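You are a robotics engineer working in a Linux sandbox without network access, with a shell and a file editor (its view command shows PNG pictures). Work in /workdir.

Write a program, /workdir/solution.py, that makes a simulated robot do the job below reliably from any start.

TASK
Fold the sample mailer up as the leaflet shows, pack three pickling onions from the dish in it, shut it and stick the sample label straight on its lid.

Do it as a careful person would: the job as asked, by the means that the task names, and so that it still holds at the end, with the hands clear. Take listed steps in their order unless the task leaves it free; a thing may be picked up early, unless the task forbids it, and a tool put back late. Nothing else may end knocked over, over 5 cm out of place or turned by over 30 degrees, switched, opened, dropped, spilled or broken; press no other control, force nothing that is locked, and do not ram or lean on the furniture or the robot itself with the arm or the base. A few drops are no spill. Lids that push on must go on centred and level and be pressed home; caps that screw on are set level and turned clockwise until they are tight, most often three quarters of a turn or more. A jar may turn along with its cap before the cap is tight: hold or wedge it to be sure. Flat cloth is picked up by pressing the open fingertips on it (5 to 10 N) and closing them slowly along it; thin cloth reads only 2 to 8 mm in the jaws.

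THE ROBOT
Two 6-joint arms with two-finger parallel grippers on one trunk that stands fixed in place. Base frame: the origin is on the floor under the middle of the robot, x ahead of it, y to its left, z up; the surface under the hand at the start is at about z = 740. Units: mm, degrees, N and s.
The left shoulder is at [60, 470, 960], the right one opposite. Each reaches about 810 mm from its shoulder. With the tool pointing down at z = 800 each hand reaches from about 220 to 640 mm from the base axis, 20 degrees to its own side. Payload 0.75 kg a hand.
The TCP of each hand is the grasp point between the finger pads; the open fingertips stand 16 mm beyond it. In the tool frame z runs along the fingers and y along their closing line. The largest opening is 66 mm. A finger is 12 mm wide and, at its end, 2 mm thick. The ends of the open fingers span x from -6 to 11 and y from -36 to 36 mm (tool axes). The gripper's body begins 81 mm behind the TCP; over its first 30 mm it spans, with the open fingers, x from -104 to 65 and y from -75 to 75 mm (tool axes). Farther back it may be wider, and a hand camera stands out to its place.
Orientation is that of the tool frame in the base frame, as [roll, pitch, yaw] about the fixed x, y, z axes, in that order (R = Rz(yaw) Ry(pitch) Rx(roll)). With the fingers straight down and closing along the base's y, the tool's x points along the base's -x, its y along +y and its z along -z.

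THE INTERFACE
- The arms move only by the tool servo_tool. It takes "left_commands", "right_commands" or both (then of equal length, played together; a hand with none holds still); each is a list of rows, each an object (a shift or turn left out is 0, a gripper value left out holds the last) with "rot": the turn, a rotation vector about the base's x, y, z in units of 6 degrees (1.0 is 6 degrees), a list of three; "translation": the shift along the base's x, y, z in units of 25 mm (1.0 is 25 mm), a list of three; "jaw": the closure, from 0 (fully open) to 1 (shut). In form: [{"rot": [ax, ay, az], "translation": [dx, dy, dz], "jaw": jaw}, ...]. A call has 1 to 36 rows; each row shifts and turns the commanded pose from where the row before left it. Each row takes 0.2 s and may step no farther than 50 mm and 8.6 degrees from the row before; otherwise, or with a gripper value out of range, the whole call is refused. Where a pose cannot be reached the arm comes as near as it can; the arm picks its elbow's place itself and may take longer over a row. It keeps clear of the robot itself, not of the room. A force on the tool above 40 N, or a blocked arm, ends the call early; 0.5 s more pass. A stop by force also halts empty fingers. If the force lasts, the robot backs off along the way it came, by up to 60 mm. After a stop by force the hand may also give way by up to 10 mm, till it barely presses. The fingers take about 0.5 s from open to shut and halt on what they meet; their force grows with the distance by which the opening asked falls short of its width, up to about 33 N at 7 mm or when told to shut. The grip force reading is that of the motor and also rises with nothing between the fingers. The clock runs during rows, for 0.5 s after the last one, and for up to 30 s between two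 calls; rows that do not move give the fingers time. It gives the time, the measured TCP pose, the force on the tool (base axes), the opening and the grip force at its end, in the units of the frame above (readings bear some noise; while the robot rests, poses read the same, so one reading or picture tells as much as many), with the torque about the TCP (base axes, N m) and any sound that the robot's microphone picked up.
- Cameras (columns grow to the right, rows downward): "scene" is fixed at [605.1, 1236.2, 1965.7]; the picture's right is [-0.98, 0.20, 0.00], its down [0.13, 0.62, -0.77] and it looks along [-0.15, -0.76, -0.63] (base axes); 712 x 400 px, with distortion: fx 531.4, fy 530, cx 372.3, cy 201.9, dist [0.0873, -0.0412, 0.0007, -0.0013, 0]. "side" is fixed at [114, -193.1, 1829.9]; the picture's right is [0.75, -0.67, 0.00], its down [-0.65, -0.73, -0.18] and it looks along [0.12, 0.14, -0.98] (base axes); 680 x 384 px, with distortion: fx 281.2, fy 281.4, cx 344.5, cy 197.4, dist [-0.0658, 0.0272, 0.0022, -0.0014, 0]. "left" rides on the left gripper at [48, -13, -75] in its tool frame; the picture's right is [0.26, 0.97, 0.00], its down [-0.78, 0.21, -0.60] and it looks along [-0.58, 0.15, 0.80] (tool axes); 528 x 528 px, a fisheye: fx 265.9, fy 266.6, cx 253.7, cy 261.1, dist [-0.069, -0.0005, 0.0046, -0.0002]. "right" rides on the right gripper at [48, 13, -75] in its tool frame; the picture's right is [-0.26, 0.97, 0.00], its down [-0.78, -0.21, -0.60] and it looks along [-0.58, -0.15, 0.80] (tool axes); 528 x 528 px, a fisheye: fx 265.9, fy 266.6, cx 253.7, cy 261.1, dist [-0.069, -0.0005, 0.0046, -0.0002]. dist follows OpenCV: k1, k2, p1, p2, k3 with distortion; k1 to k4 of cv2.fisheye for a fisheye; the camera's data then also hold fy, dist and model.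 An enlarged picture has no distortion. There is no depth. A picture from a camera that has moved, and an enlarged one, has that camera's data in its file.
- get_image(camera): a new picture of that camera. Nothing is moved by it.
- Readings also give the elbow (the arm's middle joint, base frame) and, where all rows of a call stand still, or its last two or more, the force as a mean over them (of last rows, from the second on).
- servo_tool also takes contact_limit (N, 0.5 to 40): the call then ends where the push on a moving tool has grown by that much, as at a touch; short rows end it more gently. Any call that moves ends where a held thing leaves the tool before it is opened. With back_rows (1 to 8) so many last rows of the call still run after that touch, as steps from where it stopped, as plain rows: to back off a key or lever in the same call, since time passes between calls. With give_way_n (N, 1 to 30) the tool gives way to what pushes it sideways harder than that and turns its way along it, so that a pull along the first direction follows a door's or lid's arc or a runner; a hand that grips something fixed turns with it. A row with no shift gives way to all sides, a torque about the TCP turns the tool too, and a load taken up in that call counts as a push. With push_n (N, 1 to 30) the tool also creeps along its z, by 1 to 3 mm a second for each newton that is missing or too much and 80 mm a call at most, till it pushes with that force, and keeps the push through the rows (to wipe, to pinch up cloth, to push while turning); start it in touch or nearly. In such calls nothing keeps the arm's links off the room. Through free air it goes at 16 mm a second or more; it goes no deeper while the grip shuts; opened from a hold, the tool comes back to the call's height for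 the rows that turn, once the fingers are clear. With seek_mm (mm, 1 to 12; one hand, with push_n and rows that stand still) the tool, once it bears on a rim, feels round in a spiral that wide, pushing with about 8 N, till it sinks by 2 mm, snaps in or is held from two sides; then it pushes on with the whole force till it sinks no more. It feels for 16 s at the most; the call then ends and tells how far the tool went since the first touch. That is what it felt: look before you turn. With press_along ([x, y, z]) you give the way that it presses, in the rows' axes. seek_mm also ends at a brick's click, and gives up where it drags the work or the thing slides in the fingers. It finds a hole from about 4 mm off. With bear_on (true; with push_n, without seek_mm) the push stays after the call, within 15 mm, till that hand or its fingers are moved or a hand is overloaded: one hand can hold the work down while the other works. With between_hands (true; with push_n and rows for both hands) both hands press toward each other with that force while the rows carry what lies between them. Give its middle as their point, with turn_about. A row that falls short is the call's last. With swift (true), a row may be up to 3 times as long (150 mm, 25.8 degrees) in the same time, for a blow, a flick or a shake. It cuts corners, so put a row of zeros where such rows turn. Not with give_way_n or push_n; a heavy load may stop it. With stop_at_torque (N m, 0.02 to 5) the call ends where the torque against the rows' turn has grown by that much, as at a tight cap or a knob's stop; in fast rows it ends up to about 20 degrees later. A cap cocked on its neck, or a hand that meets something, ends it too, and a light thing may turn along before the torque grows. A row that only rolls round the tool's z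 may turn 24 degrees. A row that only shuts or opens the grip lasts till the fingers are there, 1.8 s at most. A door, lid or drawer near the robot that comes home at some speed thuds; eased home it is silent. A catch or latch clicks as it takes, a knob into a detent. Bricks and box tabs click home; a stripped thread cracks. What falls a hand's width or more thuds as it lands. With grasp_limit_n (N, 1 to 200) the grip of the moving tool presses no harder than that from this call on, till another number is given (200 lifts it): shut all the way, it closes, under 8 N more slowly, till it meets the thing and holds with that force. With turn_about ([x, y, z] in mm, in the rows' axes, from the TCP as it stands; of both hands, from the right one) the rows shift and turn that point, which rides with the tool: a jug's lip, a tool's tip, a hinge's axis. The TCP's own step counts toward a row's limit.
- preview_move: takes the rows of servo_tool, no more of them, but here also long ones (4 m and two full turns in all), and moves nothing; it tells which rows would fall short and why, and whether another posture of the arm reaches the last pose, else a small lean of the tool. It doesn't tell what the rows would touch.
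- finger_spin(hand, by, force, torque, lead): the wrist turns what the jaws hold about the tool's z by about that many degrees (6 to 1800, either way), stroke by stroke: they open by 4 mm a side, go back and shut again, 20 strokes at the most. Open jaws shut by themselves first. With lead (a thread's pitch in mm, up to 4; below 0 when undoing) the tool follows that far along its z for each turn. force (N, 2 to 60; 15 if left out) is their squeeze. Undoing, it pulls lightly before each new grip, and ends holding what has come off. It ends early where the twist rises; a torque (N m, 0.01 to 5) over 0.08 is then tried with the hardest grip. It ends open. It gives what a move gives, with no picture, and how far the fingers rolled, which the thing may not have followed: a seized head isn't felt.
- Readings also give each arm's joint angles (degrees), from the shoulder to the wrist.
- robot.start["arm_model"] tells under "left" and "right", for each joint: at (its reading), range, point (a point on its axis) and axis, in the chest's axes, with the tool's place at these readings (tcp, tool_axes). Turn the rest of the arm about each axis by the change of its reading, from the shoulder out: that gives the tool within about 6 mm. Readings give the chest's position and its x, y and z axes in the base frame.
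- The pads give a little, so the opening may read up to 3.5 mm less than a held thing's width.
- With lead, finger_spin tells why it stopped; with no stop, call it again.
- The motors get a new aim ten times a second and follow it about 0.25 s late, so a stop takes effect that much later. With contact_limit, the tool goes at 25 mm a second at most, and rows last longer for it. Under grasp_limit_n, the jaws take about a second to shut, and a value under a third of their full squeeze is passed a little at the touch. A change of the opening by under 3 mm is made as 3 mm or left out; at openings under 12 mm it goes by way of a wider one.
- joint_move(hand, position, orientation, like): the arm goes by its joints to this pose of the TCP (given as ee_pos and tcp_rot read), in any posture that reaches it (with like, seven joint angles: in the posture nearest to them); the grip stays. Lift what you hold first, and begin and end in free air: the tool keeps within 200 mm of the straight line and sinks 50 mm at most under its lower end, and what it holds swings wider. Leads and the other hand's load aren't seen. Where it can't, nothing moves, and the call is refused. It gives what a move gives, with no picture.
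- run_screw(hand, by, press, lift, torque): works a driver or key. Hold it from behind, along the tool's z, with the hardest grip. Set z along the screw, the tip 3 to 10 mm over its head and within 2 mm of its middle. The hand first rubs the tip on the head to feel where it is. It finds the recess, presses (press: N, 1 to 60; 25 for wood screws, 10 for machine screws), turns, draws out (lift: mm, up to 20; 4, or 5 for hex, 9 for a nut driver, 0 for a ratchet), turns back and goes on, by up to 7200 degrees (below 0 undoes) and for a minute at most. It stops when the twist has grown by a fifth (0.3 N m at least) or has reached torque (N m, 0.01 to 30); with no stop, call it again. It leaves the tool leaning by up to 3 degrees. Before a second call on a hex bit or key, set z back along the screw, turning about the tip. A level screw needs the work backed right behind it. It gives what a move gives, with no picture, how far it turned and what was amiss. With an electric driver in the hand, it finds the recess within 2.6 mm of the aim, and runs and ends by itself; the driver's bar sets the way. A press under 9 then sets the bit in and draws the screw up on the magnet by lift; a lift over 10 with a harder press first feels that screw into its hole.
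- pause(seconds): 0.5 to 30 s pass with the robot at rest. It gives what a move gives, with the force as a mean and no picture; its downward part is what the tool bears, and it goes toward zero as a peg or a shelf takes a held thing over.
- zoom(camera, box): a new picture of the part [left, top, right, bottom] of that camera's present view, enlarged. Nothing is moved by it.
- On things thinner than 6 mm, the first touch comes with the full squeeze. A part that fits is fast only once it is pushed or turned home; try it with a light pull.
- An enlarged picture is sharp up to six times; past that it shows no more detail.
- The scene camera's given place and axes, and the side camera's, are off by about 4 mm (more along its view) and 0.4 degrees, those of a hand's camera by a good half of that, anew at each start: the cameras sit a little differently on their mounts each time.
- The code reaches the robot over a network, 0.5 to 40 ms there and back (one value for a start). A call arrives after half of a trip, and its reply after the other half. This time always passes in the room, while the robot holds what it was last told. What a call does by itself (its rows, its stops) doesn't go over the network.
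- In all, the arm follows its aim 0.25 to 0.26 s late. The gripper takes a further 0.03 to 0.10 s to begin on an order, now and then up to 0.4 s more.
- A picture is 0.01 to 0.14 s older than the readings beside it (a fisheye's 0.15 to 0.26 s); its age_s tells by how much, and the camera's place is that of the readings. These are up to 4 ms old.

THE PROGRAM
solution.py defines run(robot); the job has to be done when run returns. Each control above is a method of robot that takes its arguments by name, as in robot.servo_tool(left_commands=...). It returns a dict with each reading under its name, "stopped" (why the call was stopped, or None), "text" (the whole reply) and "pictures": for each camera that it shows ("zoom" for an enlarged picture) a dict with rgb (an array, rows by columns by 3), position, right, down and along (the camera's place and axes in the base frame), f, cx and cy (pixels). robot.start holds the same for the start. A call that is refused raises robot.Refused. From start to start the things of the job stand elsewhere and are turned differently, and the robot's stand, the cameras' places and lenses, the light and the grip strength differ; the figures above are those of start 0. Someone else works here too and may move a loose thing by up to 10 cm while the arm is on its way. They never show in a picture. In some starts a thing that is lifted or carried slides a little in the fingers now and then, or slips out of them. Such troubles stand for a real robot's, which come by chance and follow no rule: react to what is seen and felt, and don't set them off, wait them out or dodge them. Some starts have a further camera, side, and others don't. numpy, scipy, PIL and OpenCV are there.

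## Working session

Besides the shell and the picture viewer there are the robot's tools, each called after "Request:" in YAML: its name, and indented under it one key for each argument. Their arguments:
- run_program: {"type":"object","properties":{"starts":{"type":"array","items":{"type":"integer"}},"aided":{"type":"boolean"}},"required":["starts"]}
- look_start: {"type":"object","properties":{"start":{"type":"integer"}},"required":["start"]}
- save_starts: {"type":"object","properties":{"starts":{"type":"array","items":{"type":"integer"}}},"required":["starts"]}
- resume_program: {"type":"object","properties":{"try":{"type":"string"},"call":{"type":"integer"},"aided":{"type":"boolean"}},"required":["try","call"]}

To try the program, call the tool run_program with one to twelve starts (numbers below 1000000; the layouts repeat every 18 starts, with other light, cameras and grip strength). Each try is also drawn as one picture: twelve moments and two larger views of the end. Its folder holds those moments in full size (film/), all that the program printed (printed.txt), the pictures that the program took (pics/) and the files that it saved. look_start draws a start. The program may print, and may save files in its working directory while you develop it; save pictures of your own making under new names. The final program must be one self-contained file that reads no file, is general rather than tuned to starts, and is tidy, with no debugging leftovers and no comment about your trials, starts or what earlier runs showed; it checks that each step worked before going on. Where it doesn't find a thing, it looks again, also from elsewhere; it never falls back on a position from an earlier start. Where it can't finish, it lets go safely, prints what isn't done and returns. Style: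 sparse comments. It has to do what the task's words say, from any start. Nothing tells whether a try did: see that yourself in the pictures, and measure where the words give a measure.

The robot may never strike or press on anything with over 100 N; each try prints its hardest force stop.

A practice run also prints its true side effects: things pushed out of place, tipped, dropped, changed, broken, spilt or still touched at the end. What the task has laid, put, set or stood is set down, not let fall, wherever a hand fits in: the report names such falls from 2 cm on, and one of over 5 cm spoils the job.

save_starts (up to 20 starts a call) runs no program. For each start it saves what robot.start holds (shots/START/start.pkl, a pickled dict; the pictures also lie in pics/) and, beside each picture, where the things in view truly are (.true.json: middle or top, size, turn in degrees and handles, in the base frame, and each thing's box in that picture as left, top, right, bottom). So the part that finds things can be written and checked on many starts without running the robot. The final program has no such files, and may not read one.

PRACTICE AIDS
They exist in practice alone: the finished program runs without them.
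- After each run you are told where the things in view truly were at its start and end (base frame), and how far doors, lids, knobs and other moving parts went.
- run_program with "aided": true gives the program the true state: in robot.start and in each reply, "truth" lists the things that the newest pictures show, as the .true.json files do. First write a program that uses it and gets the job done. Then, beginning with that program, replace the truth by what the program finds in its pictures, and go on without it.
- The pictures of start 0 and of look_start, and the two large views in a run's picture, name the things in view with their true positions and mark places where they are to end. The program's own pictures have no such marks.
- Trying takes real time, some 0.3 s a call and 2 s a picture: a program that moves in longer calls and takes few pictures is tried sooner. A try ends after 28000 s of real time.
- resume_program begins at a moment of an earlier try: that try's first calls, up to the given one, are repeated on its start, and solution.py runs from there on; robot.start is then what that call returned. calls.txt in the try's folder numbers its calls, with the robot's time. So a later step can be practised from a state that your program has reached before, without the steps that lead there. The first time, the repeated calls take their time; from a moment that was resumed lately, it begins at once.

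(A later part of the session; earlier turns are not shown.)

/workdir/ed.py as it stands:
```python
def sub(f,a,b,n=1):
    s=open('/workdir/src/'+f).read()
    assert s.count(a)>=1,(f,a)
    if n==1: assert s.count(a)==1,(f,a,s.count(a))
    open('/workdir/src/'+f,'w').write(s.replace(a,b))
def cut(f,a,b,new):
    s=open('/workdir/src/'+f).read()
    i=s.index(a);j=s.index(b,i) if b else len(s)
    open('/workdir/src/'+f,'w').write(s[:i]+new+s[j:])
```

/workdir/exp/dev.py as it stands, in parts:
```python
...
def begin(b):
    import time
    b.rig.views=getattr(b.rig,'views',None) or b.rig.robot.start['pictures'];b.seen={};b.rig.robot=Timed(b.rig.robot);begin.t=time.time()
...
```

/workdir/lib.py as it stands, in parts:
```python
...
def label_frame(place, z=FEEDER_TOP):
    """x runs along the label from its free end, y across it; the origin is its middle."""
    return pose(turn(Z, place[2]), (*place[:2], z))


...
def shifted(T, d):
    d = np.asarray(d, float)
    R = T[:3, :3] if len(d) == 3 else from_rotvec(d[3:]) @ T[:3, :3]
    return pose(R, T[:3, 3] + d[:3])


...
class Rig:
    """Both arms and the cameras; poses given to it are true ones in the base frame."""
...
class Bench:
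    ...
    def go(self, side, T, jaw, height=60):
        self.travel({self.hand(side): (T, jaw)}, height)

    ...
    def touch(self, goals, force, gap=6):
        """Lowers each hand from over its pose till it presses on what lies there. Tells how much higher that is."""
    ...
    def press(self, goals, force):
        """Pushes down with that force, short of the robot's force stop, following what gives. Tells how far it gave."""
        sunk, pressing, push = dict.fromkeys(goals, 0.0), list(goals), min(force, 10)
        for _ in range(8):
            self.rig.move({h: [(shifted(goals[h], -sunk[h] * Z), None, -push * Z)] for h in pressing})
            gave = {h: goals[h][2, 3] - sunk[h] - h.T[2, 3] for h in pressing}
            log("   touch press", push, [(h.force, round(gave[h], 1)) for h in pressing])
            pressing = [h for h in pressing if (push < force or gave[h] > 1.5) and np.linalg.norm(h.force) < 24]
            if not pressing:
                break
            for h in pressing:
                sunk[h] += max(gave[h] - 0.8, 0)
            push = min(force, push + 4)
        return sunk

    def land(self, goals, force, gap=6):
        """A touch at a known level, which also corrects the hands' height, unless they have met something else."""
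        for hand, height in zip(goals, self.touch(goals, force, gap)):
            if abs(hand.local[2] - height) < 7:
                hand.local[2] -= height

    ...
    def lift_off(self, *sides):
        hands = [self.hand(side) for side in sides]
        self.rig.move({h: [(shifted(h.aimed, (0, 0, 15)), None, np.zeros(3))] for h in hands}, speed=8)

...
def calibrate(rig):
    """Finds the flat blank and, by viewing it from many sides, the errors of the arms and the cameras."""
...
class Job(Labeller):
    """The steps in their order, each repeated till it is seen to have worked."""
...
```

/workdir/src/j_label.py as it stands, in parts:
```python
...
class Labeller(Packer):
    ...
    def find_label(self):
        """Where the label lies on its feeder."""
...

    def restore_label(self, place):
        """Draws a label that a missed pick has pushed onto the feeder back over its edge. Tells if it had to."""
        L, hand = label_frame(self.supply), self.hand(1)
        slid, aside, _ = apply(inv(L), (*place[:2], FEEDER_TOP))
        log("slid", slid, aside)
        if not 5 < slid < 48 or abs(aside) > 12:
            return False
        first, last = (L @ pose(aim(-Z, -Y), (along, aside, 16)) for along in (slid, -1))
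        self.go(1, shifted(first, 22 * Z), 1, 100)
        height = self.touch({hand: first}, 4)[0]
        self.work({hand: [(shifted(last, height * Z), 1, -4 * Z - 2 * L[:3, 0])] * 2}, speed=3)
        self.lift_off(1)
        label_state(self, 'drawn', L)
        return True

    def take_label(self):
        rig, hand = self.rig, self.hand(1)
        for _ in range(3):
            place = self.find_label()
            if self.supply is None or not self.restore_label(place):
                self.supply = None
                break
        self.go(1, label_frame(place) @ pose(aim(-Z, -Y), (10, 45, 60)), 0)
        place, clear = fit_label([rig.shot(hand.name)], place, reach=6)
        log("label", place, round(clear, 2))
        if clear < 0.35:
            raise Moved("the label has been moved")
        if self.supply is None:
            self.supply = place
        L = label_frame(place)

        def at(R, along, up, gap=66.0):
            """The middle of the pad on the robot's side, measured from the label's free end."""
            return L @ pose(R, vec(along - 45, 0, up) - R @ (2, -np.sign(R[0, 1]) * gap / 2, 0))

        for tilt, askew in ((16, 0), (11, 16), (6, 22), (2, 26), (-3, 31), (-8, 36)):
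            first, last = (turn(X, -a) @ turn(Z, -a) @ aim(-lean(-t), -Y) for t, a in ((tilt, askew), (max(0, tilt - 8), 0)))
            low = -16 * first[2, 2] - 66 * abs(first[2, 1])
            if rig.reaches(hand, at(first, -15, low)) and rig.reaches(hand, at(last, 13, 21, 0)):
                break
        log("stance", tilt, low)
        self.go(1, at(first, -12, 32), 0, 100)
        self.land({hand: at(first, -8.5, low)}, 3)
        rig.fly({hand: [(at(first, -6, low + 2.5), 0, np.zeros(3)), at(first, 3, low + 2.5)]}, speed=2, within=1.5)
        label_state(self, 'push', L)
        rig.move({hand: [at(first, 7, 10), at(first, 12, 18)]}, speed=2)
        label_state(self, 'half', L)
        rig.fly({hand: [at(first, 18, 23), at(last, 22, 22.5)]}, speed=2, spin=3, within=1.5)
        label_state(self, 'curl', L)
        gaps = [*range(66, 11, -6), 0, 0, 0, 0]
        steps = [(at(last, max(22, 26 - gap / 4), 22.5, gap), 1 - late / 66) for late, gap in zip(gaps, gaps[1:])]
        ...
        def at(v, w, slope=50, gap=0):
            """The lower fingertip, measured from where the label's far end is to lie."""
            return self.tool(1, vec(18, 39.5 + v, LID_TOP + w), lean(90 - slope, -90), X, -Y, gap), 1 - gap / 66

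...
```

```bash
cd /workdir && for d in runs/145_* runs/13[5-9]_* runs/146_start202; do if grep -q "label push " $d/log.txt 2>/dev/null; then echo "$(basename $d) $(grep -A8 '^stance' $d/log.txt | head -8 | grep 'touch\|label push \|label curl' | sed -e 's/array//g' -e 's/  */ /g' -e 's/touch right//' -e 's/label //' -e 's/touch press//'| tr '\n' ' ')"; fi; done | cut -c1-360
```

```text
145_start198   [ 5.9 2.1 0.2 -0.2 -0.9] xy [ 1.7 -0.3] [-7.9 -1.4 22.1]   3 [(([2.8, 1.3, 0.6]), np.float64(-0.5))]  push [-1.4 0.2 -0.6] 64.8 [(([ 6.2, -3.4, 0. ]), -90, 0, [815.0, 816.0])]   curl [ 0.1 -0.1 -0.2] 64.2 [(([16.5, -3. , 15. ]), -90, 0, [815.0, 844.0])]  
145_start199   [ 6.2 1.3 0.7 -0.3 -0.2] xy [5.4 1.5] [-5.9 -2.7 20.6]   3 [(([ 4.8, 2.9, -3. ]), np.float64(-0.4))]  push [-0.8 -0.3 -1. ] 66.0 [(([-5.1, -0.9, 0. ]), -90, 0, [815.0, 816.0])]   curl [-0.6 1.1 -0.5] 66.0 [(([ 4.4, -0.5, 14. ]), -90, 0, [815.0, 844.0])]  
145_start200   [5.6 2.1 1.7 0.9 0.7] xy [2.6 0.7] [-7.5 1.2 23. ]   3 [(([ 4.4, 2. , -1.9]), np.float64(-0.6))]  push [-0.7 0.6 0.7] 66.0 [(([4.8, 5.6, 0. ]), -90, 0, [814.0, 816.0])]   curl [ 0.2 0.1 -0.3] 66.0 [(([14. , 6.3, 14. ]), -90, 0, [815.0, 844.0])]  
145_start201   [6.1 2.3 1.8 1.3] xy [ 2.9 -1. ] [-10.8 -2.5 27.1]   3 [(([ 1.4, -0.3, -0.6]), np.float64(-0.7))]  push [-2.4 -0.6 -1.5] 66.1 [(([0.5, 0.1, 0. ]), -90, 0, [815.0, 816.0])]   curl [1.3 0.7 0.1] 65.8 [(([11.7, 0.5, 15. ]), -90, 0, [815.0, 845.0])]  
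145_start202   [5.6 1.8 0.7 0.2] xy [2.3 0.2] [-2.4 0.3 13. ]   3 [(([ 4.8, 1.1, -3.3]), np.float64(-0.3))]  push [-0.5 0.2 -0.2] 64.0 [(([8.1, 4.2, 5. ]), -90, 17, [814.0, 826.0])]   curl [ 0.9 -0.4 -0.5] 64.0 [(([26.2, 4.4, 14. ]), -90, 17, [815.0, 842.0])]  
145_start209   [ 6.8 2.1 0.7 -1.2 -1.4] xy [ 2.1 -0.5] [-5.4 0.7 16.7]   3 [(([ 3.4, 3.3, -5.4]), np.float64(-0.4))]  push [ 0.9 -1.1 0. ] 64.3 [(([2.8, 0.5, 5. ]), -90, 17, [815.0, 824.0])]   curl [-0.6 0. -0. ] 64.3 [(([ 9.1, 0.4, 20. ]), -90, 31, [815.0, 856.0])]  
145_start210   [ 7.8 1. 0.5 -0. -0.9 -0.5] xy [3.4 0.6] [-3.7 1.2 5.3]   3 [(([0.7, 0.1, 1.4]), np.float64(-0.5))]  push [-0.1 -0.5 0.3] 66.0 [(([1. , 2.6, 3. ]), -90, 1, [815.0, 820.0])]  
145_start213   [ 5.2 2.3 0.2 -0.3 -0.6] xy [1.2 0.8] [-4.4 -3.5 19. ]   3 [(([ 3.6, 0.5, -2. ]), np.float64(-0.9))]  push [1. 0.3 0.2] 64.2 [(([8.3, 2.3, 4. ]), -90, 18, [812.0, 825.0])]   curl [ 0.4 -0.4 -1.1] 64.2 [(([15.5, 1.8, 21. ]), -90, 31, [815.0, 856.0])]  
145_start214   [ 5.4 1.9 -0.2 -0.5 -1.5 -1.7] xy [2.3 0.3] [-10.6 -1.2 24.2]   3 [(([ 1.3, -0.4, -2.7]), np.float64(-0.6))]  push [-0.5 0.4 0. ] 66.0 [(([-4.1, 2.8, 3. ]), -90, 12, [815.0, 822.0])]   curl [-0.4 -0.6 0. ] 66.0 [(([ 3.5, 2.7, 20. ]), -91, 31, [815.0, 855.0])]  
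136_start108   [6.9 2. 1.8 1.3] xy [2.1 1.6] [-12.1 -4. 26.1]   3 [(([ 1.9, -0.2, -1. ]), np.float64(-0.9))]  push [-0.5 0.4 -0.9] 66.1 [(([ 2.6, -4.9, 3. ]), -90, 9, [815.0, 821.0])]   curl [-0.2 0.2 0.1] 66.1 [(([10.7, -4.6, 20. ]), -90, 30, [815.0, 856.0])]  
136_start121   [ 7.8 1.4 0.5 0.1 -0. ] xy [ 2.3 -0. ] [-7.5 3.9 30.9]   3 [(([1.7, 0.8, 9.3]), np.float64(-0.5))]  push [ 0.5 -0.2 -0.6] 66.0 [(([ 3.5, -0.7, 7. ]), -91, 27, [814.0, 829.0])]   curl [-0.6 -0.1 0.7] 66.0 [(([11.6, -2.2, 23. ]), -91, 30, [815.0, 861.0])]  
136_start129   [6.1 2.6 1.8 1.5] xy [ 1.9 -0.3] [-9.5 -3.3 22. ]   3 [(([ 2.4, 0.3, -2.5]), np.float64(-0.6))]  push [-1. -0.7 -0.2] 66.0 [(([2.6, 1.8, 0. ]), -90, 0, [814.0, 816.0])]   curl [-0.1 0. 0.2] 66.0 [(([11.8, 2.5, 14. ]), -90, 0, [815.0, 844.0])]  
136_start132   [6.7 1.8 1.4 1.2] xy [1.2 1.3] [-14.9 -1.7 27.8]   3 [(([ 3.6, 0.3, -1.2]), np.float64(0.1))]  push [-1.3 -0.1 -0.8] 66.1 [(([-3.3, -4.3, 1. ]), -90, 0, [815.0, 816.0])]   curl [0.8 0.3 0.8] 66.1 [(([ 6.7, -3.5, 15. ]), -90, 0, [815.0, 844.0])]  
137_start144   [5.8 2.8 2.8] xy [ 1.8 -0.4] [-8.8 -3.8 21.5]   3 [(([ 5.8, 0.8, -3.4]), np.float64(-0.4))]  push [-1.1 -0.3 -0.3] 66.0 [(([ 6. , -2.8, 0. ]), -90, 0, [814.0, 816.0])]   curl [-0.1 0.4 -0.3] 66.0 [(([15.4, -2. , 15. ]), -90, 0, [815.0, 844.0])]  
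137_start145   [5.8 2. 1.8 1.7] xy [0.3 0.3] [-9.1 -3.8 22.1]   3 [(([ 1.3, 0.7, -0.8]), np.float64(-0.3))]  push [-1.1 -1.1 -1. ] 66.0 [(([-4.1, 0.5, 1. ]), -90, 0, [815.0, 817.0])]   curl [-0.2 -0.6 0.3] 66.0 [(([ 5.3, 0.9, 15. ]), -90, 0, [815.0, 844.0])]  
137_start146   [6.7 2.6 2. 1.8] xy [2.4 0. ] [-6.9 0.2 21.2]   3 [(([ 3.4, 0.6, -0.2]), np.float64(-0.5))]  push [ 0.4 -0.8 -0.4] 65.5 [(([5.2, 5.3, 3. ]), -90, 8, [815.0, 820.0])]   curl [-0.5 0.1 -0. ] 65.5 [(([12.5, 5.4, 20. ]), -90, 32, [815.0, 856.0])]  
137_start147   [6. 1.5 0.7 0.3] xy [ 2. -0.3] [-7.7 -2. 20.7]   3 [(([ 6.1, 2.3, -2.4]), np.float64(-0.4))]  push [-0.6 -0.5 0.6] 65.8 [(([4.9, 2.1, 4. ]), -90, 14, [815.0, 823.0])]   curl [-0.6 -0.6 -0.9] 65.8 [(([12. , 2.1, 20. ]), -90, 30, [815.0, 855.0])]  
137_start149   [6.2 3.1 2.2 2.2] xy [ 2.6 -2.3] [-4.1 -0.1 4.4]   3 [(([-4.9, -4.7, 14.2]), np.float64(-0.6))]  push [ 0.3 0.1 -0.6] 66.0 [(([-3.1, -1.2, 0. ]), -90, 0, [815.0, 816.0])]   curl [-0.9 0.8 0.3] 66.0 [(([ 5.5, -1.5, 14. ]), -90, 0, [815.0, 843.0])]  
137_start150   [7. 3.1 2.8] xy [1.8 0.3] [-9.1 -1.6 23.3]   3 [(([ 3.9, -0.1, -3.7]), np.float64(-0.5))]  push [-0.7 1.4 -0.2] 66.0 [(([-4.3, -5.8, 0. ]), -90, 0, [815.0, 816.0])]   curl [-1. -0.4 -0.4] 66.0 [(([ 4.7, -5. , 14. ]), -90, 0, [815.0, 843.0])]  
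137_start152   [6.9 2.4 1.4 0.8] xy [3.7 0.7] [-5.9 -0.2 19.1]   3 [(([ 4.6, 2.8, -1. ]), np.float64(-0.6))]  push [-1.8 1.2 -0.5] 66.0 [(([-3.2, -2.4, 1. ]), -91, 0, [815.0, 816.0])]   curl [ 0.7 0.7 -0.4] 65.8 [(([ 6.6, -2.9, 15. ]), -91, 0, [815.0, 844.0])]  
146_start202   [ 6.4 1.4 0.2 -0.3 -0.8] xy [ 2.9 -0.2] [-7.5 -0.7 21.6]   3 [(([ 3.8, 0.7, -2.3]), np.float64(-0.9))]  push [-1.3 0.2 -0.6] 66.1 [(([5.7, 3.7, 1. ]), -90, 0, [815.0, 817.0])]   curl [-0.7 0.5 0.2] 66.1 [(([15.7, 3.7, 14. ]), -90, 0, [815.0, 844.0])]  
```

```bash
cd /workdir && python3 - <<'E'
from ed import *
cut('j_label.py','    def restore_label(self, place):','    def take_label(self):','')
sub('j_label.py','''        for _ in range(3):
            place = self.find_label()
            if self.supply is None or not self.restore_label(place):
                self.supply = None
                break
''','''        place = self.find_label()
''')
sub('j_label.py','''        if self.supply is None:
            self.supply = place
        L = label_frame(place)
''','''        self.supply, L = place, label_frame(place)
''')
sub('j_label.py','''        self.go(1, at(first, -12, 32), 0, 100)
''','''        self.go(1, at(first, -12, 32, 40), 1 - 40 / 66, 100)
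        self.touch({hand: at(first, -8.5, low + 26 * abs(first[2, 1]), 40)}, 3)
        self.lift_off(1)
        self.go(1, at(first, -12, 32), 0, 100)
''')
E
cat > exp/e45.py <<'E'
def run(robot):
    rig=Rig(robot);job=Job(rig,None);begin(job)
    job.mailer=calibrate(rig)
    job.take_label()
E
./mk.sh exp/dev.py exp/e45.py
```

```text
(no output)
```

Request:
run_program:
  starts: [209,210,213,214,146,147]
  aided: true

```text
start 209: the program ran to its end; ended at 72 s after 77 calls; force stops 0; side effects: ship label is still touched; picture: runs/148_start209/film.png
truly, at the start (base frame, mm): sample mailer middle [288.0, 25.0, 741.0], turned -72.0 degrees; pickling onion middle [439.0, 284.0, 763.0], turned -105.0 degrees; sample mailer inside top [292.0, 27.0, 743.0], turned -72.0 degrees; pickling onion middle [293.0, 324.0, 764.0], turned -105.0 degrees; pickling onion middle [364.0, 299.0, 765.0], turned -105.0 degrees; sample label middle [257.0, -368.0, 815.0], turned -108.0 degrees; sample mailer right outer wall middle [329.0, -99.0, 741.0], turned to -0.0 degrees (shut 90.0, open 0.0); sample mailer right back ear middle [409.0, -62.0, 741.0], turned to 0.0 degrees (shut 90.0, open 0.0); sample mailer right wall top middle [340.0, -133.0, 741.0], turned to 0.0 degrees (shut 90.0, open 0.0); sample mailer right inner wall middle [351.0, -167.0, 741.0], turned to 0.0 degrees (shut 90.0, open 0.0); sample mailer back wall middle [373.0, 53.0, 741.0], turned to -0.0 degrees (shut 90.0, open 0.0); sample mailer right front ear middle [242.0, -116.0, 741.0], turned to -0.0 degrees (shut 90.0, open 0.0); dish middle [366.0, 304.0, 749.0], turned -105.0 degrees; sample mailer right lid wing middle [490.0, -26.0, 741.0], turned to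 0.0 degrees (shut 90.0, open 0.0); sample mailer front wall middle [204.0, -2.0, 741.0], turned to 0.0 degrees (shut 90.0, open 0.0); sample mailer lid middle [456.0, 80.0, 741.0], turned to -0.0 degrees (shut 90.0, open 0.0)
truly, at the end (base frame, mm): sample mailer middle [288.0, 25.0, 741.0], turned -72.0 degrees; pickling onion middle [439.0, 284.0, 763.0], turned -105.0 degrees; sample mailer inside top [292.0, 27.0, 743.0], turned -72.0 degrees; pickling onion middle [293.0, 324.0, 764.0], turned -105.0 degrees; pickling onion middle [364.0, 299.0, 765.0], turned -105.0 degrees; sample label middle [305.0, -385.0, 911.0], turned -108.0 degrees; label feeder middle [294.0, -380.0, 777.0], turned -108.0 degrees; dish middle [366.0, 304.0, 749.0], turned -105.0 degrees; sample mailer left inner wall middle [225.0, 217.0, 741.0], turned to 0.0 degrees (shut 90.0, open 0.0); sample mailer left back ear middle [334.0, 167.0, 741.0], turned to 0.0 degrees (shut 90.0, open 0.0); sample mailer left lid wing middle [421.0, 186.0, 741.0], turned to 0.0 degrees (shut 90.0, open 0.0); sample mailer left wall top middle [236.0, 184.0, 741.0], turned to 0.0 degrees (shut 90.0, open 0.0); sample mailer right inner wall middle [351.0, -167.0, 741.0], turned to 0.0 degrees (shut 90.0, open 0.0); sample mailer left outer wall middle [247.0, 150.0, 741.0], turned to -0.0 degrees (shut 90.0, open 0.0); sample mailer right wall top middle [340.0, -133.0, 741.0], turned to 0.0 degrees (shut 90.0, open 0.0); sample mailer right front ear middle [242.0, -116.0, 741.0], turned to -0.0 degrees (shut 90.0, open 0.0)
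truly, parts that move: sample mailer right outer wall turns from 90 (shut) to 0 (open) degrees: -0 at the start, -0 to -0 on the way, -0 at the end; sample mailer right back ear turns from 90 (shut) to 0 (open) degrees: 0 at the start, 0 to 0 on the way, 0 at the end; sample mailer right wall top turns from 90 (shut) to 0 (open) degrees: 0 at the start, 0 to 0 on the way, 0 at the end; sample mailer right inner wall turns from 90 (shut) to 0 (open) degrees: 0 at the start, 0 to 0 on the way, 0 at the end; sample mailer back wall turns from 90 (shut) to 0 (open) degrees: -0 at the start, -0 to -0 on the way, -0 at the end; sample mailer right front ear turns from 90 (shut) to 0 (open) degrees: -0 at the start, -0 to -0 on the way, -0 at the end; sample mailer right lid wing turns from 90 (shut) to 0 (open) degrees: 0 at the start, 0 to 0 on the way, 0 at the end; sample mailer front wall turns from 90 (shut) to 0 (open) degrees: 0 at the start, 0 to 0 on the way, 0 at the end

start 210: the program ran to its end; ended at 78 s after 81 calls; force stops 1, the hardest at 48 N; side effects: ship label is still touched; picture: runs/148_start210/film.png
truly, at the start (base frame, mm): sample mailer middle [316.0, -47.0, 741.0], turned -95.0 degrees; pickling onion middle [337.0, 317.0, 765.0], turned 68.0 degrees; sample mailer inside top [320.0, -47.0, 743.0], turned -95.0 degrees; pickling onion middle [406.0, 285.0, 764.0], turned 68.0 degrees; pickling onion middle [265.0, 341.0, 763.0], turned 68.0 degrees; sample label middle [273.0, -409.0, 815.0], turned -108.0 degrees; sample mailer right outer wall middle [305.0, -177.0, 741.0], turned to -0.0 degrees (shut 90.0, open 0.0); sample mailer back wall middle [405.0, -55.0, 741.0], turned to -0.0 degrees (shut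 90.0, open 0.0); sample mailer right back ear middle [393.0, -174.0, 741.0], turned to 0.0 degrees (shut 90.0, open 0.0); sample mailer right wall top middle [301.0, -213.0, 741.0], turned to 0.0 degrees (shut 90.0, open 0.0); sample mailer front wall middle [228.0, -39.0, 741.0], turned to 0.0 degrees (shut 90.0, open 0.0); sample mailer right front ear middle [218.0, -159.0, 741.0], turned to -0.0 degrees (shut 90.0, open 0.0); sample mailer right inner wall middle [298.0, -248.0, 741.0], turned to 0.0 degrees (shut 90.0, open 0.0); dish middle [335.0, 313.0, 749.0], turned 68.0 degrees; sample mailer right lid wing middle [482.0, -173.0, 741.0], turned to 0.0 degrees (shut 90.0, open 0.0); sample mailer lid middle [492.0, -62.0, 741.0], turned to -0.0 degrees (shut 90.0, open 0.0)
truly, at the end (base frame, mm): sample mailer middle [316.0, -47.0, 741.0], turned -95.0 degrees; pickling onion middle [337.0, 317.0, 765.0], turned 68.0 degrees; sample mailer inside top [320.0, -47.0, 743.0], turned -95.0 degrees; pickling onion middle [406.0, 285.0, 764.0], turned 68.0 degrees; pickling onion middle [265.0, 341.0, 763.0], turned 68.0 degrees; sample label middle [323.0, -428.0, 903.0], turned -108.0 degrees; label feeder middle [309.0, -421.0, 777.0], turned -108.0 degrees; dish middle [335.0, 313.0, 749.0], turned 68.0 degrees; sample mailer right inner wall middle [298.0, -248.0, 741.0], turned to 0.0 degrees (shut 90.0, open 0.0); sample mailer right wall top middle [301.0, -213.0, 741.0], turned to 0.0 degrees (shut 90.0, open 0.0); sample mailer left inner wall middle [334.0, 155.0, 741.0], turned to 0.0 degrees (shut 90.0, open 0.0); sample mailer left wall top middle [331.0, 119.0, 741.0], turned to 0.0 degrees (shut 90.0, open 0.0); sample mailer right outer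 wall middle [305.0, -177.0, 741.0], turned to -0.0 degrees (shut 90.0, open 0.0); sample mailer right back ear middle [393.0, -174.0, 741.0], turned to 0.0 degrees (shut 90.0, open 0.0); sample mailer left outer wall middle [327.0, 84.0, 741.0], turned to -0.0 degrees (shut 90.0, open 0.0); sample mailer right front ear middle [218.0, -159.0, 741.0], turned to -0.0 degrees (shut 90.0, open 0.0)
truly, parts that move: sample mailer right outer wall turns from 90 (shut) to 0 (open) degrees: -0 at the start, -0 to -0 on the way, -0 at the end; sample mailer back wall turns from 90 (shut) to 0 (open) degrees: -0 at the start, -0 to -0 on the way, -0 at the end; sample mailer right back ear turns from 90 (shut) to 0 (open) degrees: 0 at the start, 0 to 0 on the way, 0 at the end; sample mailer right wall top turns from 90 (shut) to 0 (open) degrees: 0 at the start, 0 to 0 on the way, 0 at the end; sample mailer front wall turns from 90 (shut) to 0 (open) degrees: 0 at the start, 0 to 0 on the way, 0 at the end; sample mailer right front ear turns from 90 (shut) to 0 (open) degrees: -0 at the start, -0 to -0 on the way, -0 at the end; sample mailer right inner wall turns from 90 (shut) to 0 (open) degrees: 0 at the start, 0 to 0 on the way, 0 at the end; sample mailer right lid wing turns from 90 (shut) to 0 (open) degrees: 0 at the start, 0 to 0 on the way, 0 at the end

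start 213: the program ran to its end; ended at 75 s after 79 calls; force stops 0; side effects: ship label is still touched; picture: runs/148_start213/film.png
truly, at the start (base frame, mm): sample mailer middle [329.0, 24.0, 741.0], turned -114.0 degrees; pickling onion middle [259.0, 331.0, 764.0], turned -97.0 degrees; sample mailer inside top [332.0, 22.0, 743.0], turned -114.0 degrees; pickling onion middle [333.0, 317.0, 765.0], turned -97.0 degrees; pickling onion middle [410.0, 313.0, 763.0], turned -97.0 degrees; sample label middle [319.0, -430.0, 815.0], turned -53.0 degrees; dish middle [334.0, 322.0, 749.0], turned -97.0 degrees; sample mailer right outer wall middle [275.0, -95.0, 741.0], turned to -0.0 degrees (shut 90.0, open 0.0); sample mailer right wall top middle [260.0, -128.0, 741.0], turned to 0.0 degrees (shut 90.0, open 0.0); sample mailer right front ear middle [199.0, -49.0, 741.0], turned to -0.0 degrees (shut 90.0, open 0.0); sample mailer right back ear middle [359.0, -121.0, 741.0], turned to 0.0 degrees (shut 90.0, open 0.0); sample mailer left inner wall middle [412.0, 208.0, 741.0], turned to 0.0 degrees (shut 90.0, open 0.0); sample mailer front wall middle [248.0, 61.0, 741.0], turned to 0.0 degrees (shut 90.0, open 0.0); sample mailer right inner wall middle [246.0, -160.0, 741.0], turned to 0.0 degrees (shut 90.0, open 0.0); sample mailer back wall middle [410.0, -13.0, 741.0], turned to -0.0 degrees (shut 90.0, open 0.0); sample mailer left wall top middle [397.0, 176.0, 741.0], turned to 0.0 degrees (shut 90.0, open 0.0)
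truly, at the end (base frame, mm): sample mailer middle [329.0, 24.0, 741.0], turned -114.0 degrees; pickling onion middle [259.0, 331.0, 764.0], turned -97.0 degrees; sample mailer inside top [332.0, 22.0, 743.0], turned -114.0 degrees; pickling onion middle [333.0, 317.0, 765.0], turned -97.0 degrees; pickling onion middle [410.0, 313.0, 763.0], turned -97.0 degrees; sample label middle [359.0, -397.0, 903.0], turned -52.0 degrees; label feeder middle [349.0, -406.0, 777.0], turned -53.0 degrees; dish middle [334.0, 322.0, 749.0], turned -97.0 degrees; sample mailer left inner wall middle [412.0, 208.0, 741.0], turned to 0.0 degrees (shut 90.0, open 0.0); sample mailer left front ear middle [298.0, 169.0, 741.0], turned to -0.0 degrees (shut 90.0, open 0.0); sample mailer left wall top middle [397.0, 176.0, 741.0], turned to 0.0 degrees (shut 90.0, open 0.0); sample mailer left outer wall middle [383.0, 143.0, 741.0], turned to -0.0 degrees (shut 90.0, open 0.0); sample mailer right inner wall middle [246.0, -160.0, 741.0], turned to 0.0 degrees (shut 90.0, open 0.0); sample mailer right lid wing middle [444.0, -150.0, 741.0], turned to 0.0 degrees (shut 90.0, open 0.0); sample mailer right back ear middle [359.0, -121.0, 741.0], turned to 0.0 degrees (shut 90.0, open 0.0); sample mailer right wall top middle [260.0, -128.0, 741.0], turned to 0.0 degrees (shut 90.0, open 0.0)
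truly, parts that move: sample mailer right outer wall turns from 90 (shut) to 0 (open) degrees: -0 at the start, -0 to -0 on the way, -0 at the end; sample mailer right wall top turns from 90 (shut) to 0 (open) degrees: 0 at the start, 0 to 0 on the way, 0 at the end; sample mailer right front ear turns from 90 (shut) to 0 (open) degrees: -0 at the start, -0 to -0 on the way, -0 at the end; sample mailer right back ear turns from 90 (shut) to 0 (open) degrees: 0 at the start, 0 to 0 on the way, 0 at the end; sample mailer left inner wall turns from 90 (shut) to 0 (open) degrees: 0 at the start, 0 to 0 on the way, 0 at the end; sample mailer front wall turns from 90 (shut) to 0 (open) degrees: 0 at the start, 0 to 0 on the way, 0 at the end; sample mailer right inner wall turns from 90 (shut) to 0 (open) degrees: 0 at the start, 0 to 0 on the way, 0 at the end; sample mailer back wall turns from 90 (shut) to 0 (open) degrees: -0 at the start, -0 to -0 on the way, -0 at the end

start 214: the program ran to its end; ended at 76 s after 80 calls; force stops 0; side effects: ship label is still touched; picture: runs/148_start214/film.png
truly, at the start (base frame, mm): sample mailer middle [251.0, -28.0, 741.0], turned -77.0 degrees; pickling onion middle [300.0, 266.0, 763.0], turned 99.0 degrees; sample mailer inside top [255.0, -27.0, 743.0], turned -77.0 degrees; pickling onion middle [374.0, 282.0, 765.0], turned 99.0 degrees; pickling onion middle [450.0, 288.0, 764.0], turned 99.0 degrees; sample label middle [319.0, -439.0, 815.0], turned -66.0 degrees; dish middle [375.0, 277.0, 749.0], turned 99.0 degrees; sample mailer back wall middle [338.0, -7.0, 741.0], turned to -0.0 degrees (shut 90.0, open 0.0); sample mailer right outer wall middle [281.0, -155.0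, 741.0], turned to -0.0 degrees (shut 90.0, open 0.0); sample mailer right back ear middle [364.0, -124.0, 741.0], turned to 0.0 degrees (shut 90.0, open 0.0); sample mailer front wall middle [165.0, -49.0, 741.0], turned to 0.0 degrees (shut 90.0, open 0.0); sample mailer right wall top middle [290.0, -190.0, 741.0], turned to 0.0 degrees (shut 90.0, open 0.0); sample mailer right front ear middle [194.0, -165.0, 741.0], turned to -0.0 degrees (shut 90.0, open 0.0); sample mailer lid middle [422.0, 13.0, 741.0], turned to -0.0 degrees (shut 90.0, open 0.0); sample mailer left outer wall middle [220.0, 99.0, 741.0], turned to -0.0 degrees (shut 90.0, open 0.0); sample mailer left back ear middle [308.0, 109.0, 741.0], turned to 0.0 degrees (shut 90.0, open 0.0)
truly, at the end (base frame, mm): sample mailer middle [251.0, -28.0, 741.0], turned -77.0 degrees; pickling onion middle [300.0, 266.0, 763.0], turned 99.0 degrees; sample mailer inside top [255.0, -27.0, 743.0], turned -77.0 degrees; pickling onion middle [374.0, 282.0, 765.0], turned 99.0 degrees; pickling onion middle [450.0, 288.0, 764.0], turned 99.0 degrees; sample label middle [369.0, -417.0, 903.0], turned -67.0 degrees; label feeder middle [354.0, -424.0, 777.0], turned -66.0 degrees; dish middle [375.0, 277.0, 749.0], turned 99.0 degrees; sample mailer right inner wall middle [298.0, -225.0, 741.0], turned to 0.0 degrees (shut 90.0, open 0.0); sample mailer right wall top middle [290.0, -190.0, 741.0], turned to 0.0 degrees (shut 90.0, open 0.0); sample mailer left inner wall middle [204.0, 169.0, 741.0], turned to 0.0 degrees (shut 90.0, open 0.0); sample mailer left lid wing middle [397.0, 121.0, 741.0], turned to 0.0 degrees (shut 90.0, open 0.0); sample mailer left back ear middle [308.0, 109.0,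 741.0], turned to 0.0 degrees (shut 90.0, open 0.0); sample mailer left wall top middle [212.0, 134.0, 741.0], turned to 0.0 degrees (shut 90.0, open 0.0); sample mailer right outer wall middle [281.0, -155.0, 741.0], turned to -0.0 degrees (shut 90.0, open 0.0); sample mailer right back ear middle [364.0, -124.0, 741.0], turned to 0.0 degrees (shut 90.0, open 0.0)
truly, parts that move: sample mailer back wall turns from 90 (shut) to 0 (open) degrees: -0 at the start, -0 to -0 on the way, -0 at the end; sample mailer right outer wall turns from 90 (shut) to 0 (open) degrees: -0 at the start, -0 to -0 on the way, -0 at the end; sample mailer right back ear turns from 90 (shut) to 0 (open) degrees: 0 at the start, 0 to 0 on the way, 0 at the end; sample mailer front wall turns from 90 (shut) to 0 (open) degrees: 0 at the start, 0 to 0 on the way, 0 at the end; sample mailer right wall top turns from 90 (shut) to 0 (open) degrees: 0 at the start, 0 to 0 on the way, 0 at the end; sample mailer right front ear turns from 90 (shut) to 0 (open) degrees: -0 at the start, -0 to -0 on the way, -0 at the end; sample mailer lid turns from 90 (shut) to 0 (open) degrees: -0 at the start, -0 to -0 on the way, -0 at the end; sample mailer left outer wall turns from 90 (shut) to 0 (open) degrees: -0 at the start, -0 to -0 on the way, -0 at the end

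start 146: the program ran to its end; ended at 74 s after 79 calls; force stops 0; side effects: ship label is still touched; picture: runs/148_start146/film.png
truly, at the start (base frame, mm): sample mailer middle [288.0, 27.0, 741.0], turned -80.0 degrees; pickling onion middle [399.0, 262.0, 763.0], turned -157.0 degrees; sample mailer inside top [292.0, 28.0, 743.0], turned -80.0 degrees; pickling onion middle [341.0, 402.0, 764.0], turned -157.0 degrees; pickling onion middle [365.0, 330.0, 765.0], turned -157.0 degrees; sample label middle [335.0, -395.0, 815.0], turned -107.0 degrees; dish middle [370.0, 332.0, 749.0], turned -157.0 degrees; sample mailer right outer wall middle [310.0, -102.0, 741.0], turned to -0.0 degrees (shut 90.0, open 0.0); sample mailer front wall middle [200.0, 11.0, 741.0], turned to 0.0 degrees (shut 90.0, open 0.0); sample mailer right front ear middle [222.0, -107.0, 741.0], turned to -0.0 degrees (shut 90.0, open 0.0); sample mailer right wall top middle [317.0, -137.0, 741.0], turned to 0.0 degrees (shut 90.0, open 0.0); sample mailer back wall middle [375.0, 42.0, 741.0], turned to -0.0 degrees (shut 90.0, open 0.0); sample mailer right back ear middle [395.0, -76.0, 741.0], turned to 0.0 degrees (shut 90.0, open 0.0); sample mailer right inner wall middle [323.0, -172.0, 741.0], turned to 0.0 degrees (shut 90.0, open 0.0); sample mailer left outer wall middle [265.0, 156.0, 741.0], turned to -0.0 degrees (shut 90.0, open 0.0); sample mailer right lid wing middle [481.0, -52.0, 741.0], turned to 0.0 degrees (shut 90.0, open 0.0)
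truly, at the end (base frame, mm): sample mailer middle [288.0, 27.0, 741.0], turned -80.0 degrees; pickling onion middle [399.0, 262.0, 763.0], turned -157.0 degrees; sample mailer inside top [292.0, 28.0, 743.0], turned -80.0 degrees; pickling onion middle [341.0, 402.0, 764.0], turned -157.0 degrees; pickling onion middle [365.0, 330.0, 765.0], turned -157.0 degrees; sample label middle [385.0, -410.0, 902.0], turned -107.0 degrees; label feeder middle [371.0, -406.0, 777.0], turned -107.0 degrees; dish middle [370.0, 332.0, 749.0], turned -157.0 degrees; sample mailer left inner wall middle [252.0, 226.0, 741.0], turned to 0.0 degrees (shut 90.0, open 0.0); sample mailer left wall top middle [259.0, 191.0, 741.0], turned to 0.0 degrees (shut 90.0, open 0.0); sample mailer left back ear middle [353.0, 160.0, 741.0], turned to 0.0 degrees (shut 90.0, open 0.0); sample mailer left outer wall middle [265.0, 156.0, 741.0], turned to -0.0 degrees (shut 90.0, open 0.0); sample mailer left lid wing middle [442.0, 167.0, 741.0], turned to 0.0 degrees (shut 90.0, open 0.0); sample mailer right inner wall middle [323.0, -172.0, 741.0], turned to 0.0 degrees (shut 90.0, open 0.0); sample mailer right wall top middle [317.0, -137.0, 741.0], turned to 0.0 degrees (shut 90.0, open 0.0); sample mailer left front ear middle [180.0, 130.0, 741.0], turned to -0.0 degrees (shut 90.0, open 0.0)
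truly, parts that move: sample mailer right outer wall turns from 90 (shut) to 0 (open) degrees: -0 at the start, -0 to -0 on the way, -0 at the end; sample mailer front wall turns from 90 (shut) to 0 (open) degrees: 0 at the start, 0 to 0 on the way, 0 at the end; sample mailer right front ear turns from 90 (shut) to 0 (open) degrees: -0 at the start, -0 to -0 on the way, -0 at the end; sample mailer right wall top turns from 90 (shut) to 0 (open) degrees: 0 at the start, 0 to 0 on the way, 0 at the end; sample mailer back wall turns from 90 (shut) to 0 (open) degrees: -0 at the start, -0 to -0 on the way, -0 at the end; sample mailer right back ear turns from 90 (shut) to 0 (open) degrees: 0 at the start, 0 to 0 on the way, 0 at the end; sample mailer right inner wall turns from 90 (shut) to 0 (open) degrees: 0 at the start, 0 to 0 on the way, 0 at the end; sample mailer left outer wall turns from 90 (shut) to 0 (open) degrees: -0 at the start, -0 to -0 on the way, -0 at the end

start 147: the program crashed; ended at 42 s after 42 calls; force stops 0; side effects: none; picture: runs/148_start147/film.png
truly, at the start (base frame, mm): sample mailer middle [292.0, -5.0, 741.0], turned -128.0 degrees; pickling onion middle [365.0, 387.0, 763.0], turned 42.0 degrees; sample mailer inside top [295.0, -7.0, 743.0], turned -128.0 degrees; pickling onion middle [420.0, 334.0, 765.0], turned 42.0 degrees; pickling onion middle [467.0, 274.0, 764.0], turned 42.0 degrees; sample label middle [290.0, -420.0, 815.0], turned -82.0 degrees; sample mailer back wall middle [363.0, -59.0, 741.0], turned to -0.0 degrees (shut 90.0, open 0.0); sample mailer lid middle [432.0, -113.0, 741.0], turned to -0.0 degrees (shut 90.0, open 0.0); sample mailer right back ear middle [288.0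, -153.0, 741.0], turned to 0.0 degrees (shut 90.0, open 0.0); dish middle [416.0, 330.0, 749.0], turned 42.0 degrees; sample mailer left back ear middle [435.0, 36.0, 741.0], turned to 0.0 degrees (shut 90.0, open 0.0); sample mailer right outer wall middle [212.0, -108.0, 741.0], turned to -0.0 degrees (shut 90.0, open 0.0); sample mailer right lid wing middle [364.0, -201.0, 741.0], turned to 0.0 degrees (shut 90.0, open 0.0); sample mailer left outer wall middle [373.0, 99.0, 741.0], turned to -0.0 degrees (shut 90.0, open 0.0); sample mailer left lid wing middle [500.0, -26.0, 741.0], turned to 0.0 degrees (shut 90.0, open 0.0); sample mailer front wall middle [222.0, 50.0, 741.0], turned to 0.0 degrees (shut 90.0, open 0.0)
truly, at the end (base frame, mm): sample mailer middle [292.0, -5.0, 741.0], turned -128.0 degrees; pickling onion middle [365.0, 387.0, 763.0], turned 42.0 degrees; sample mailer inside top [295.0, -7.0, 743.0], turned -128.0 degrees; pickling onion middle [420.0, 334.0, 765.0], turned 42.0 degrees; pickling onion middle [467.0, 274.0, 764.0], turned 42.0 degrees; sample label middle [290.0, -420.0, 815.0], turned -82.0 degrees; label feeder middle [327.0, -414.0, 777.0], turned -82.0 degrees; dish middle [416.0, 330.0, 749.0], turned 42.0 degrees; sample mailer right lid wing middle [364.0, -201.0, 741.0], turned to 0.0 degrees (shut 90.0, open 0.0); sample mailer right back ear middle [288.0, -153.0, 741.0], turned to 0.0 degrees (shut 90.0, open 0.0); sample mailer right inner wall middle [168.0, -164.0, 741.0], turned to 0.0 degrees (shut 90.0, open 0.0); sample mailer left front ear middle [297.0, 144.0, 741.0], turned to -0.0 degrees (shut 90.0, open 0.0); sample mailer left inner wall middle [416.0, 155.0, 741.0], turned to 0.0 degrees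 (shut 90.0, open 0.0); sample mailer right wall top middle [190.0, -136.0, 741.0], turned to 0.0 degrees (shut 90.0, open 0.0); sample mailer left wall top middle [395.0, 127.0, 741.0], turned to 0.0 degrees (shut 90.0, open 0.0); sample mailer right outer wall middle [212.0, -108.0, 741.0], turned to -0.0 degrees (shut 90.0, open 0.0)
truly, parts that move: sample mailer back wall turns from 90 (shut) to 0 (open) degrees: -0 at the start, -0 to -0 on the way, -0 at the end; sample mailer lid turns from 90 (shut) to 0 (open) degrees: -0 at the start, -0 to -0 on the way, -0 at the end; sample mailer right back ear turns from 90 (shut) to 0 (open) degrees: 0 at the start, 0 to 0 on the way, 0 at the end; sample mailer left back ear turns from 90 (shut) to 0 (open) degrees: 0 at the start, 0 to 0 on the way, 0 at the end; sample mailer right outer wall turns from 90 (shut) to 0 (open) degrees: -0 at the start, -0 to -0 on the way, -0 at the end; sample mailer right lid wing turns from 90 (shut) to 0 (open) degrees: 0 at the start, 0 to 0 on the way, 0 at the end; sample mailer left outer wall turns from 90 (shut) to 0 (open) degrees: -0 at the start, -0 to -0 on the way, -0 at the end; sample mailer left lid wing turns from 90 (shut) to 0 (open) degrees: 0 at the start, 0 to 0 on the way, 0 at the end
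Traceback (most recent call last):
  File "solution.py", line 2353, in run
    job.take_label()
    ~~~~~~~~~~~~~~^^
  File "solution.py", line 1893, in take_label
    self.touch({hand: at(first, -8.5, low + 26 * abs(first[2, 1]), 40)}, 3)
    ~~~~~~~~~~^^^^^^^^^^^^^^^^^^^^^^^^^^^^^^^^^^^^^^^^^^^^^^^^^^^^^^^^^^^^^
  File "solution.py", line 1085, in touch
    rig.move({h: [shifted(goals[h], (0, 0, height))] for h in moving}, speed=4)
    ~~~~~~~~^^^^^^^^^^^^^^^^^^^^^^^^^^^^^^^^^^^^^^^^^^^^^^^^^^^^^^^^^^^^^^^^^^^
  File "solution.py", line 898, in move
    stopped = self.play(self.plan(paths, speed, spin), **options)
  File "solution.py", line 882, in play
    raise OutOfReach(f"the {short[0].name} hand fell short")
<run_path>.OutOfReach: the right hand fell short
```

```bash
cd /workdir; for d in runs/148_*; do echo "$(basename $d) $(grep -h "^stance\|STOP\|label \(push\|half\|curl\|shut\|off\)" $d/log.txt | sed -e 's/  label \([a-z]*\) \[[^]]*\] [0-9.]* \[(array(\[\([^]]*\)\]), [-0-9]*, \([0-9]*\), \[\([0-9]*\).0, \([0-9]*\).0\])\].*/\1(\2|t\3|\5)/' | tr -d ' ' | tr '\n' ' ')"; done
```

```text
148_start146 stance16-2.8 push(4.9,4.9,3.|t0|821) half(9.,5.1,11.|t0|837) curl(13.1,5.3,15.|t0|844) shut(17.3,5.5,15.|t1|846) off(56.8,5.8,87.|t82|947) 
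148_start147 stance16-2.8 
148_start209 stance11-2.2 push(2.8,0.6,5.|t19|825) half(7.2,-0.1,12.|t52|839) curl(10.3,-0.1,21.|t35|858) shut(14.5,0.1,19.|t16|854) off(51.8,-1.5,96.|t87|956) 
148_start210 stance16-2.8 STOPstoppedinrow1(righthand):theforceonthetoolpasseditslimit push(5.9,1.6,1.|t0|816) half(10.3,0.9,11.|t0|837) curl(14.4,1.2,14.|t0|843) shut(17.6,1.2,15.|t0|845) off(54.6,0.6,88.|t83|948) 
148_start213 stance16-2.8 push(6.2,1.7,0.|t0|816) half(10.4,2.2,11.|t0|837) curl(15.4,2.1,14.|t0|844) shut(19.,1.9,15.|t0|845) off(58.,3.4,87.|t83|947) 
148_start214 stance16-2.8 push(-5.8,2.4,0.|t0|816) half(-0.5,2.2,12.|t0|839) curl(4.9,2.,15.|t0|844) shut(7.2,2.1,15.|t0|845) off(48.8,2.1,88.|t83|948) 
```

```bash
cd /workdir && python3 - <<'E'
from ed import *
sub('j_label.py','''        self.go(1, at(first, -12, 32, 40), 1 - 40 / 66, 100)
        self.touch({hand: at(first, -8.5, low + 26 * abs(first[2, 1]), 40)}, 3)
        self.lift_off(1)
''','''        # A dab just behind the feeder's edge keeps the rest of the label down while its end is curled.
        dab = at(first, 30, -16 * first[2, 2], 0)
        self.go(1, shifted(dab, 22 * Z), 1, 100)
        self.land({hand: dab}, 3)
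        self.lift_off(1)
''')
E
cat > exp/e46.py <<'E'
_run=run
def run(robot):
    if robot.start['time']<1: return _run(robot)
E
./mk.sh exp/dev.py exp/e46.py; python3 strip.py
```

```text
unused camera state
2100 lines; longest 149
```

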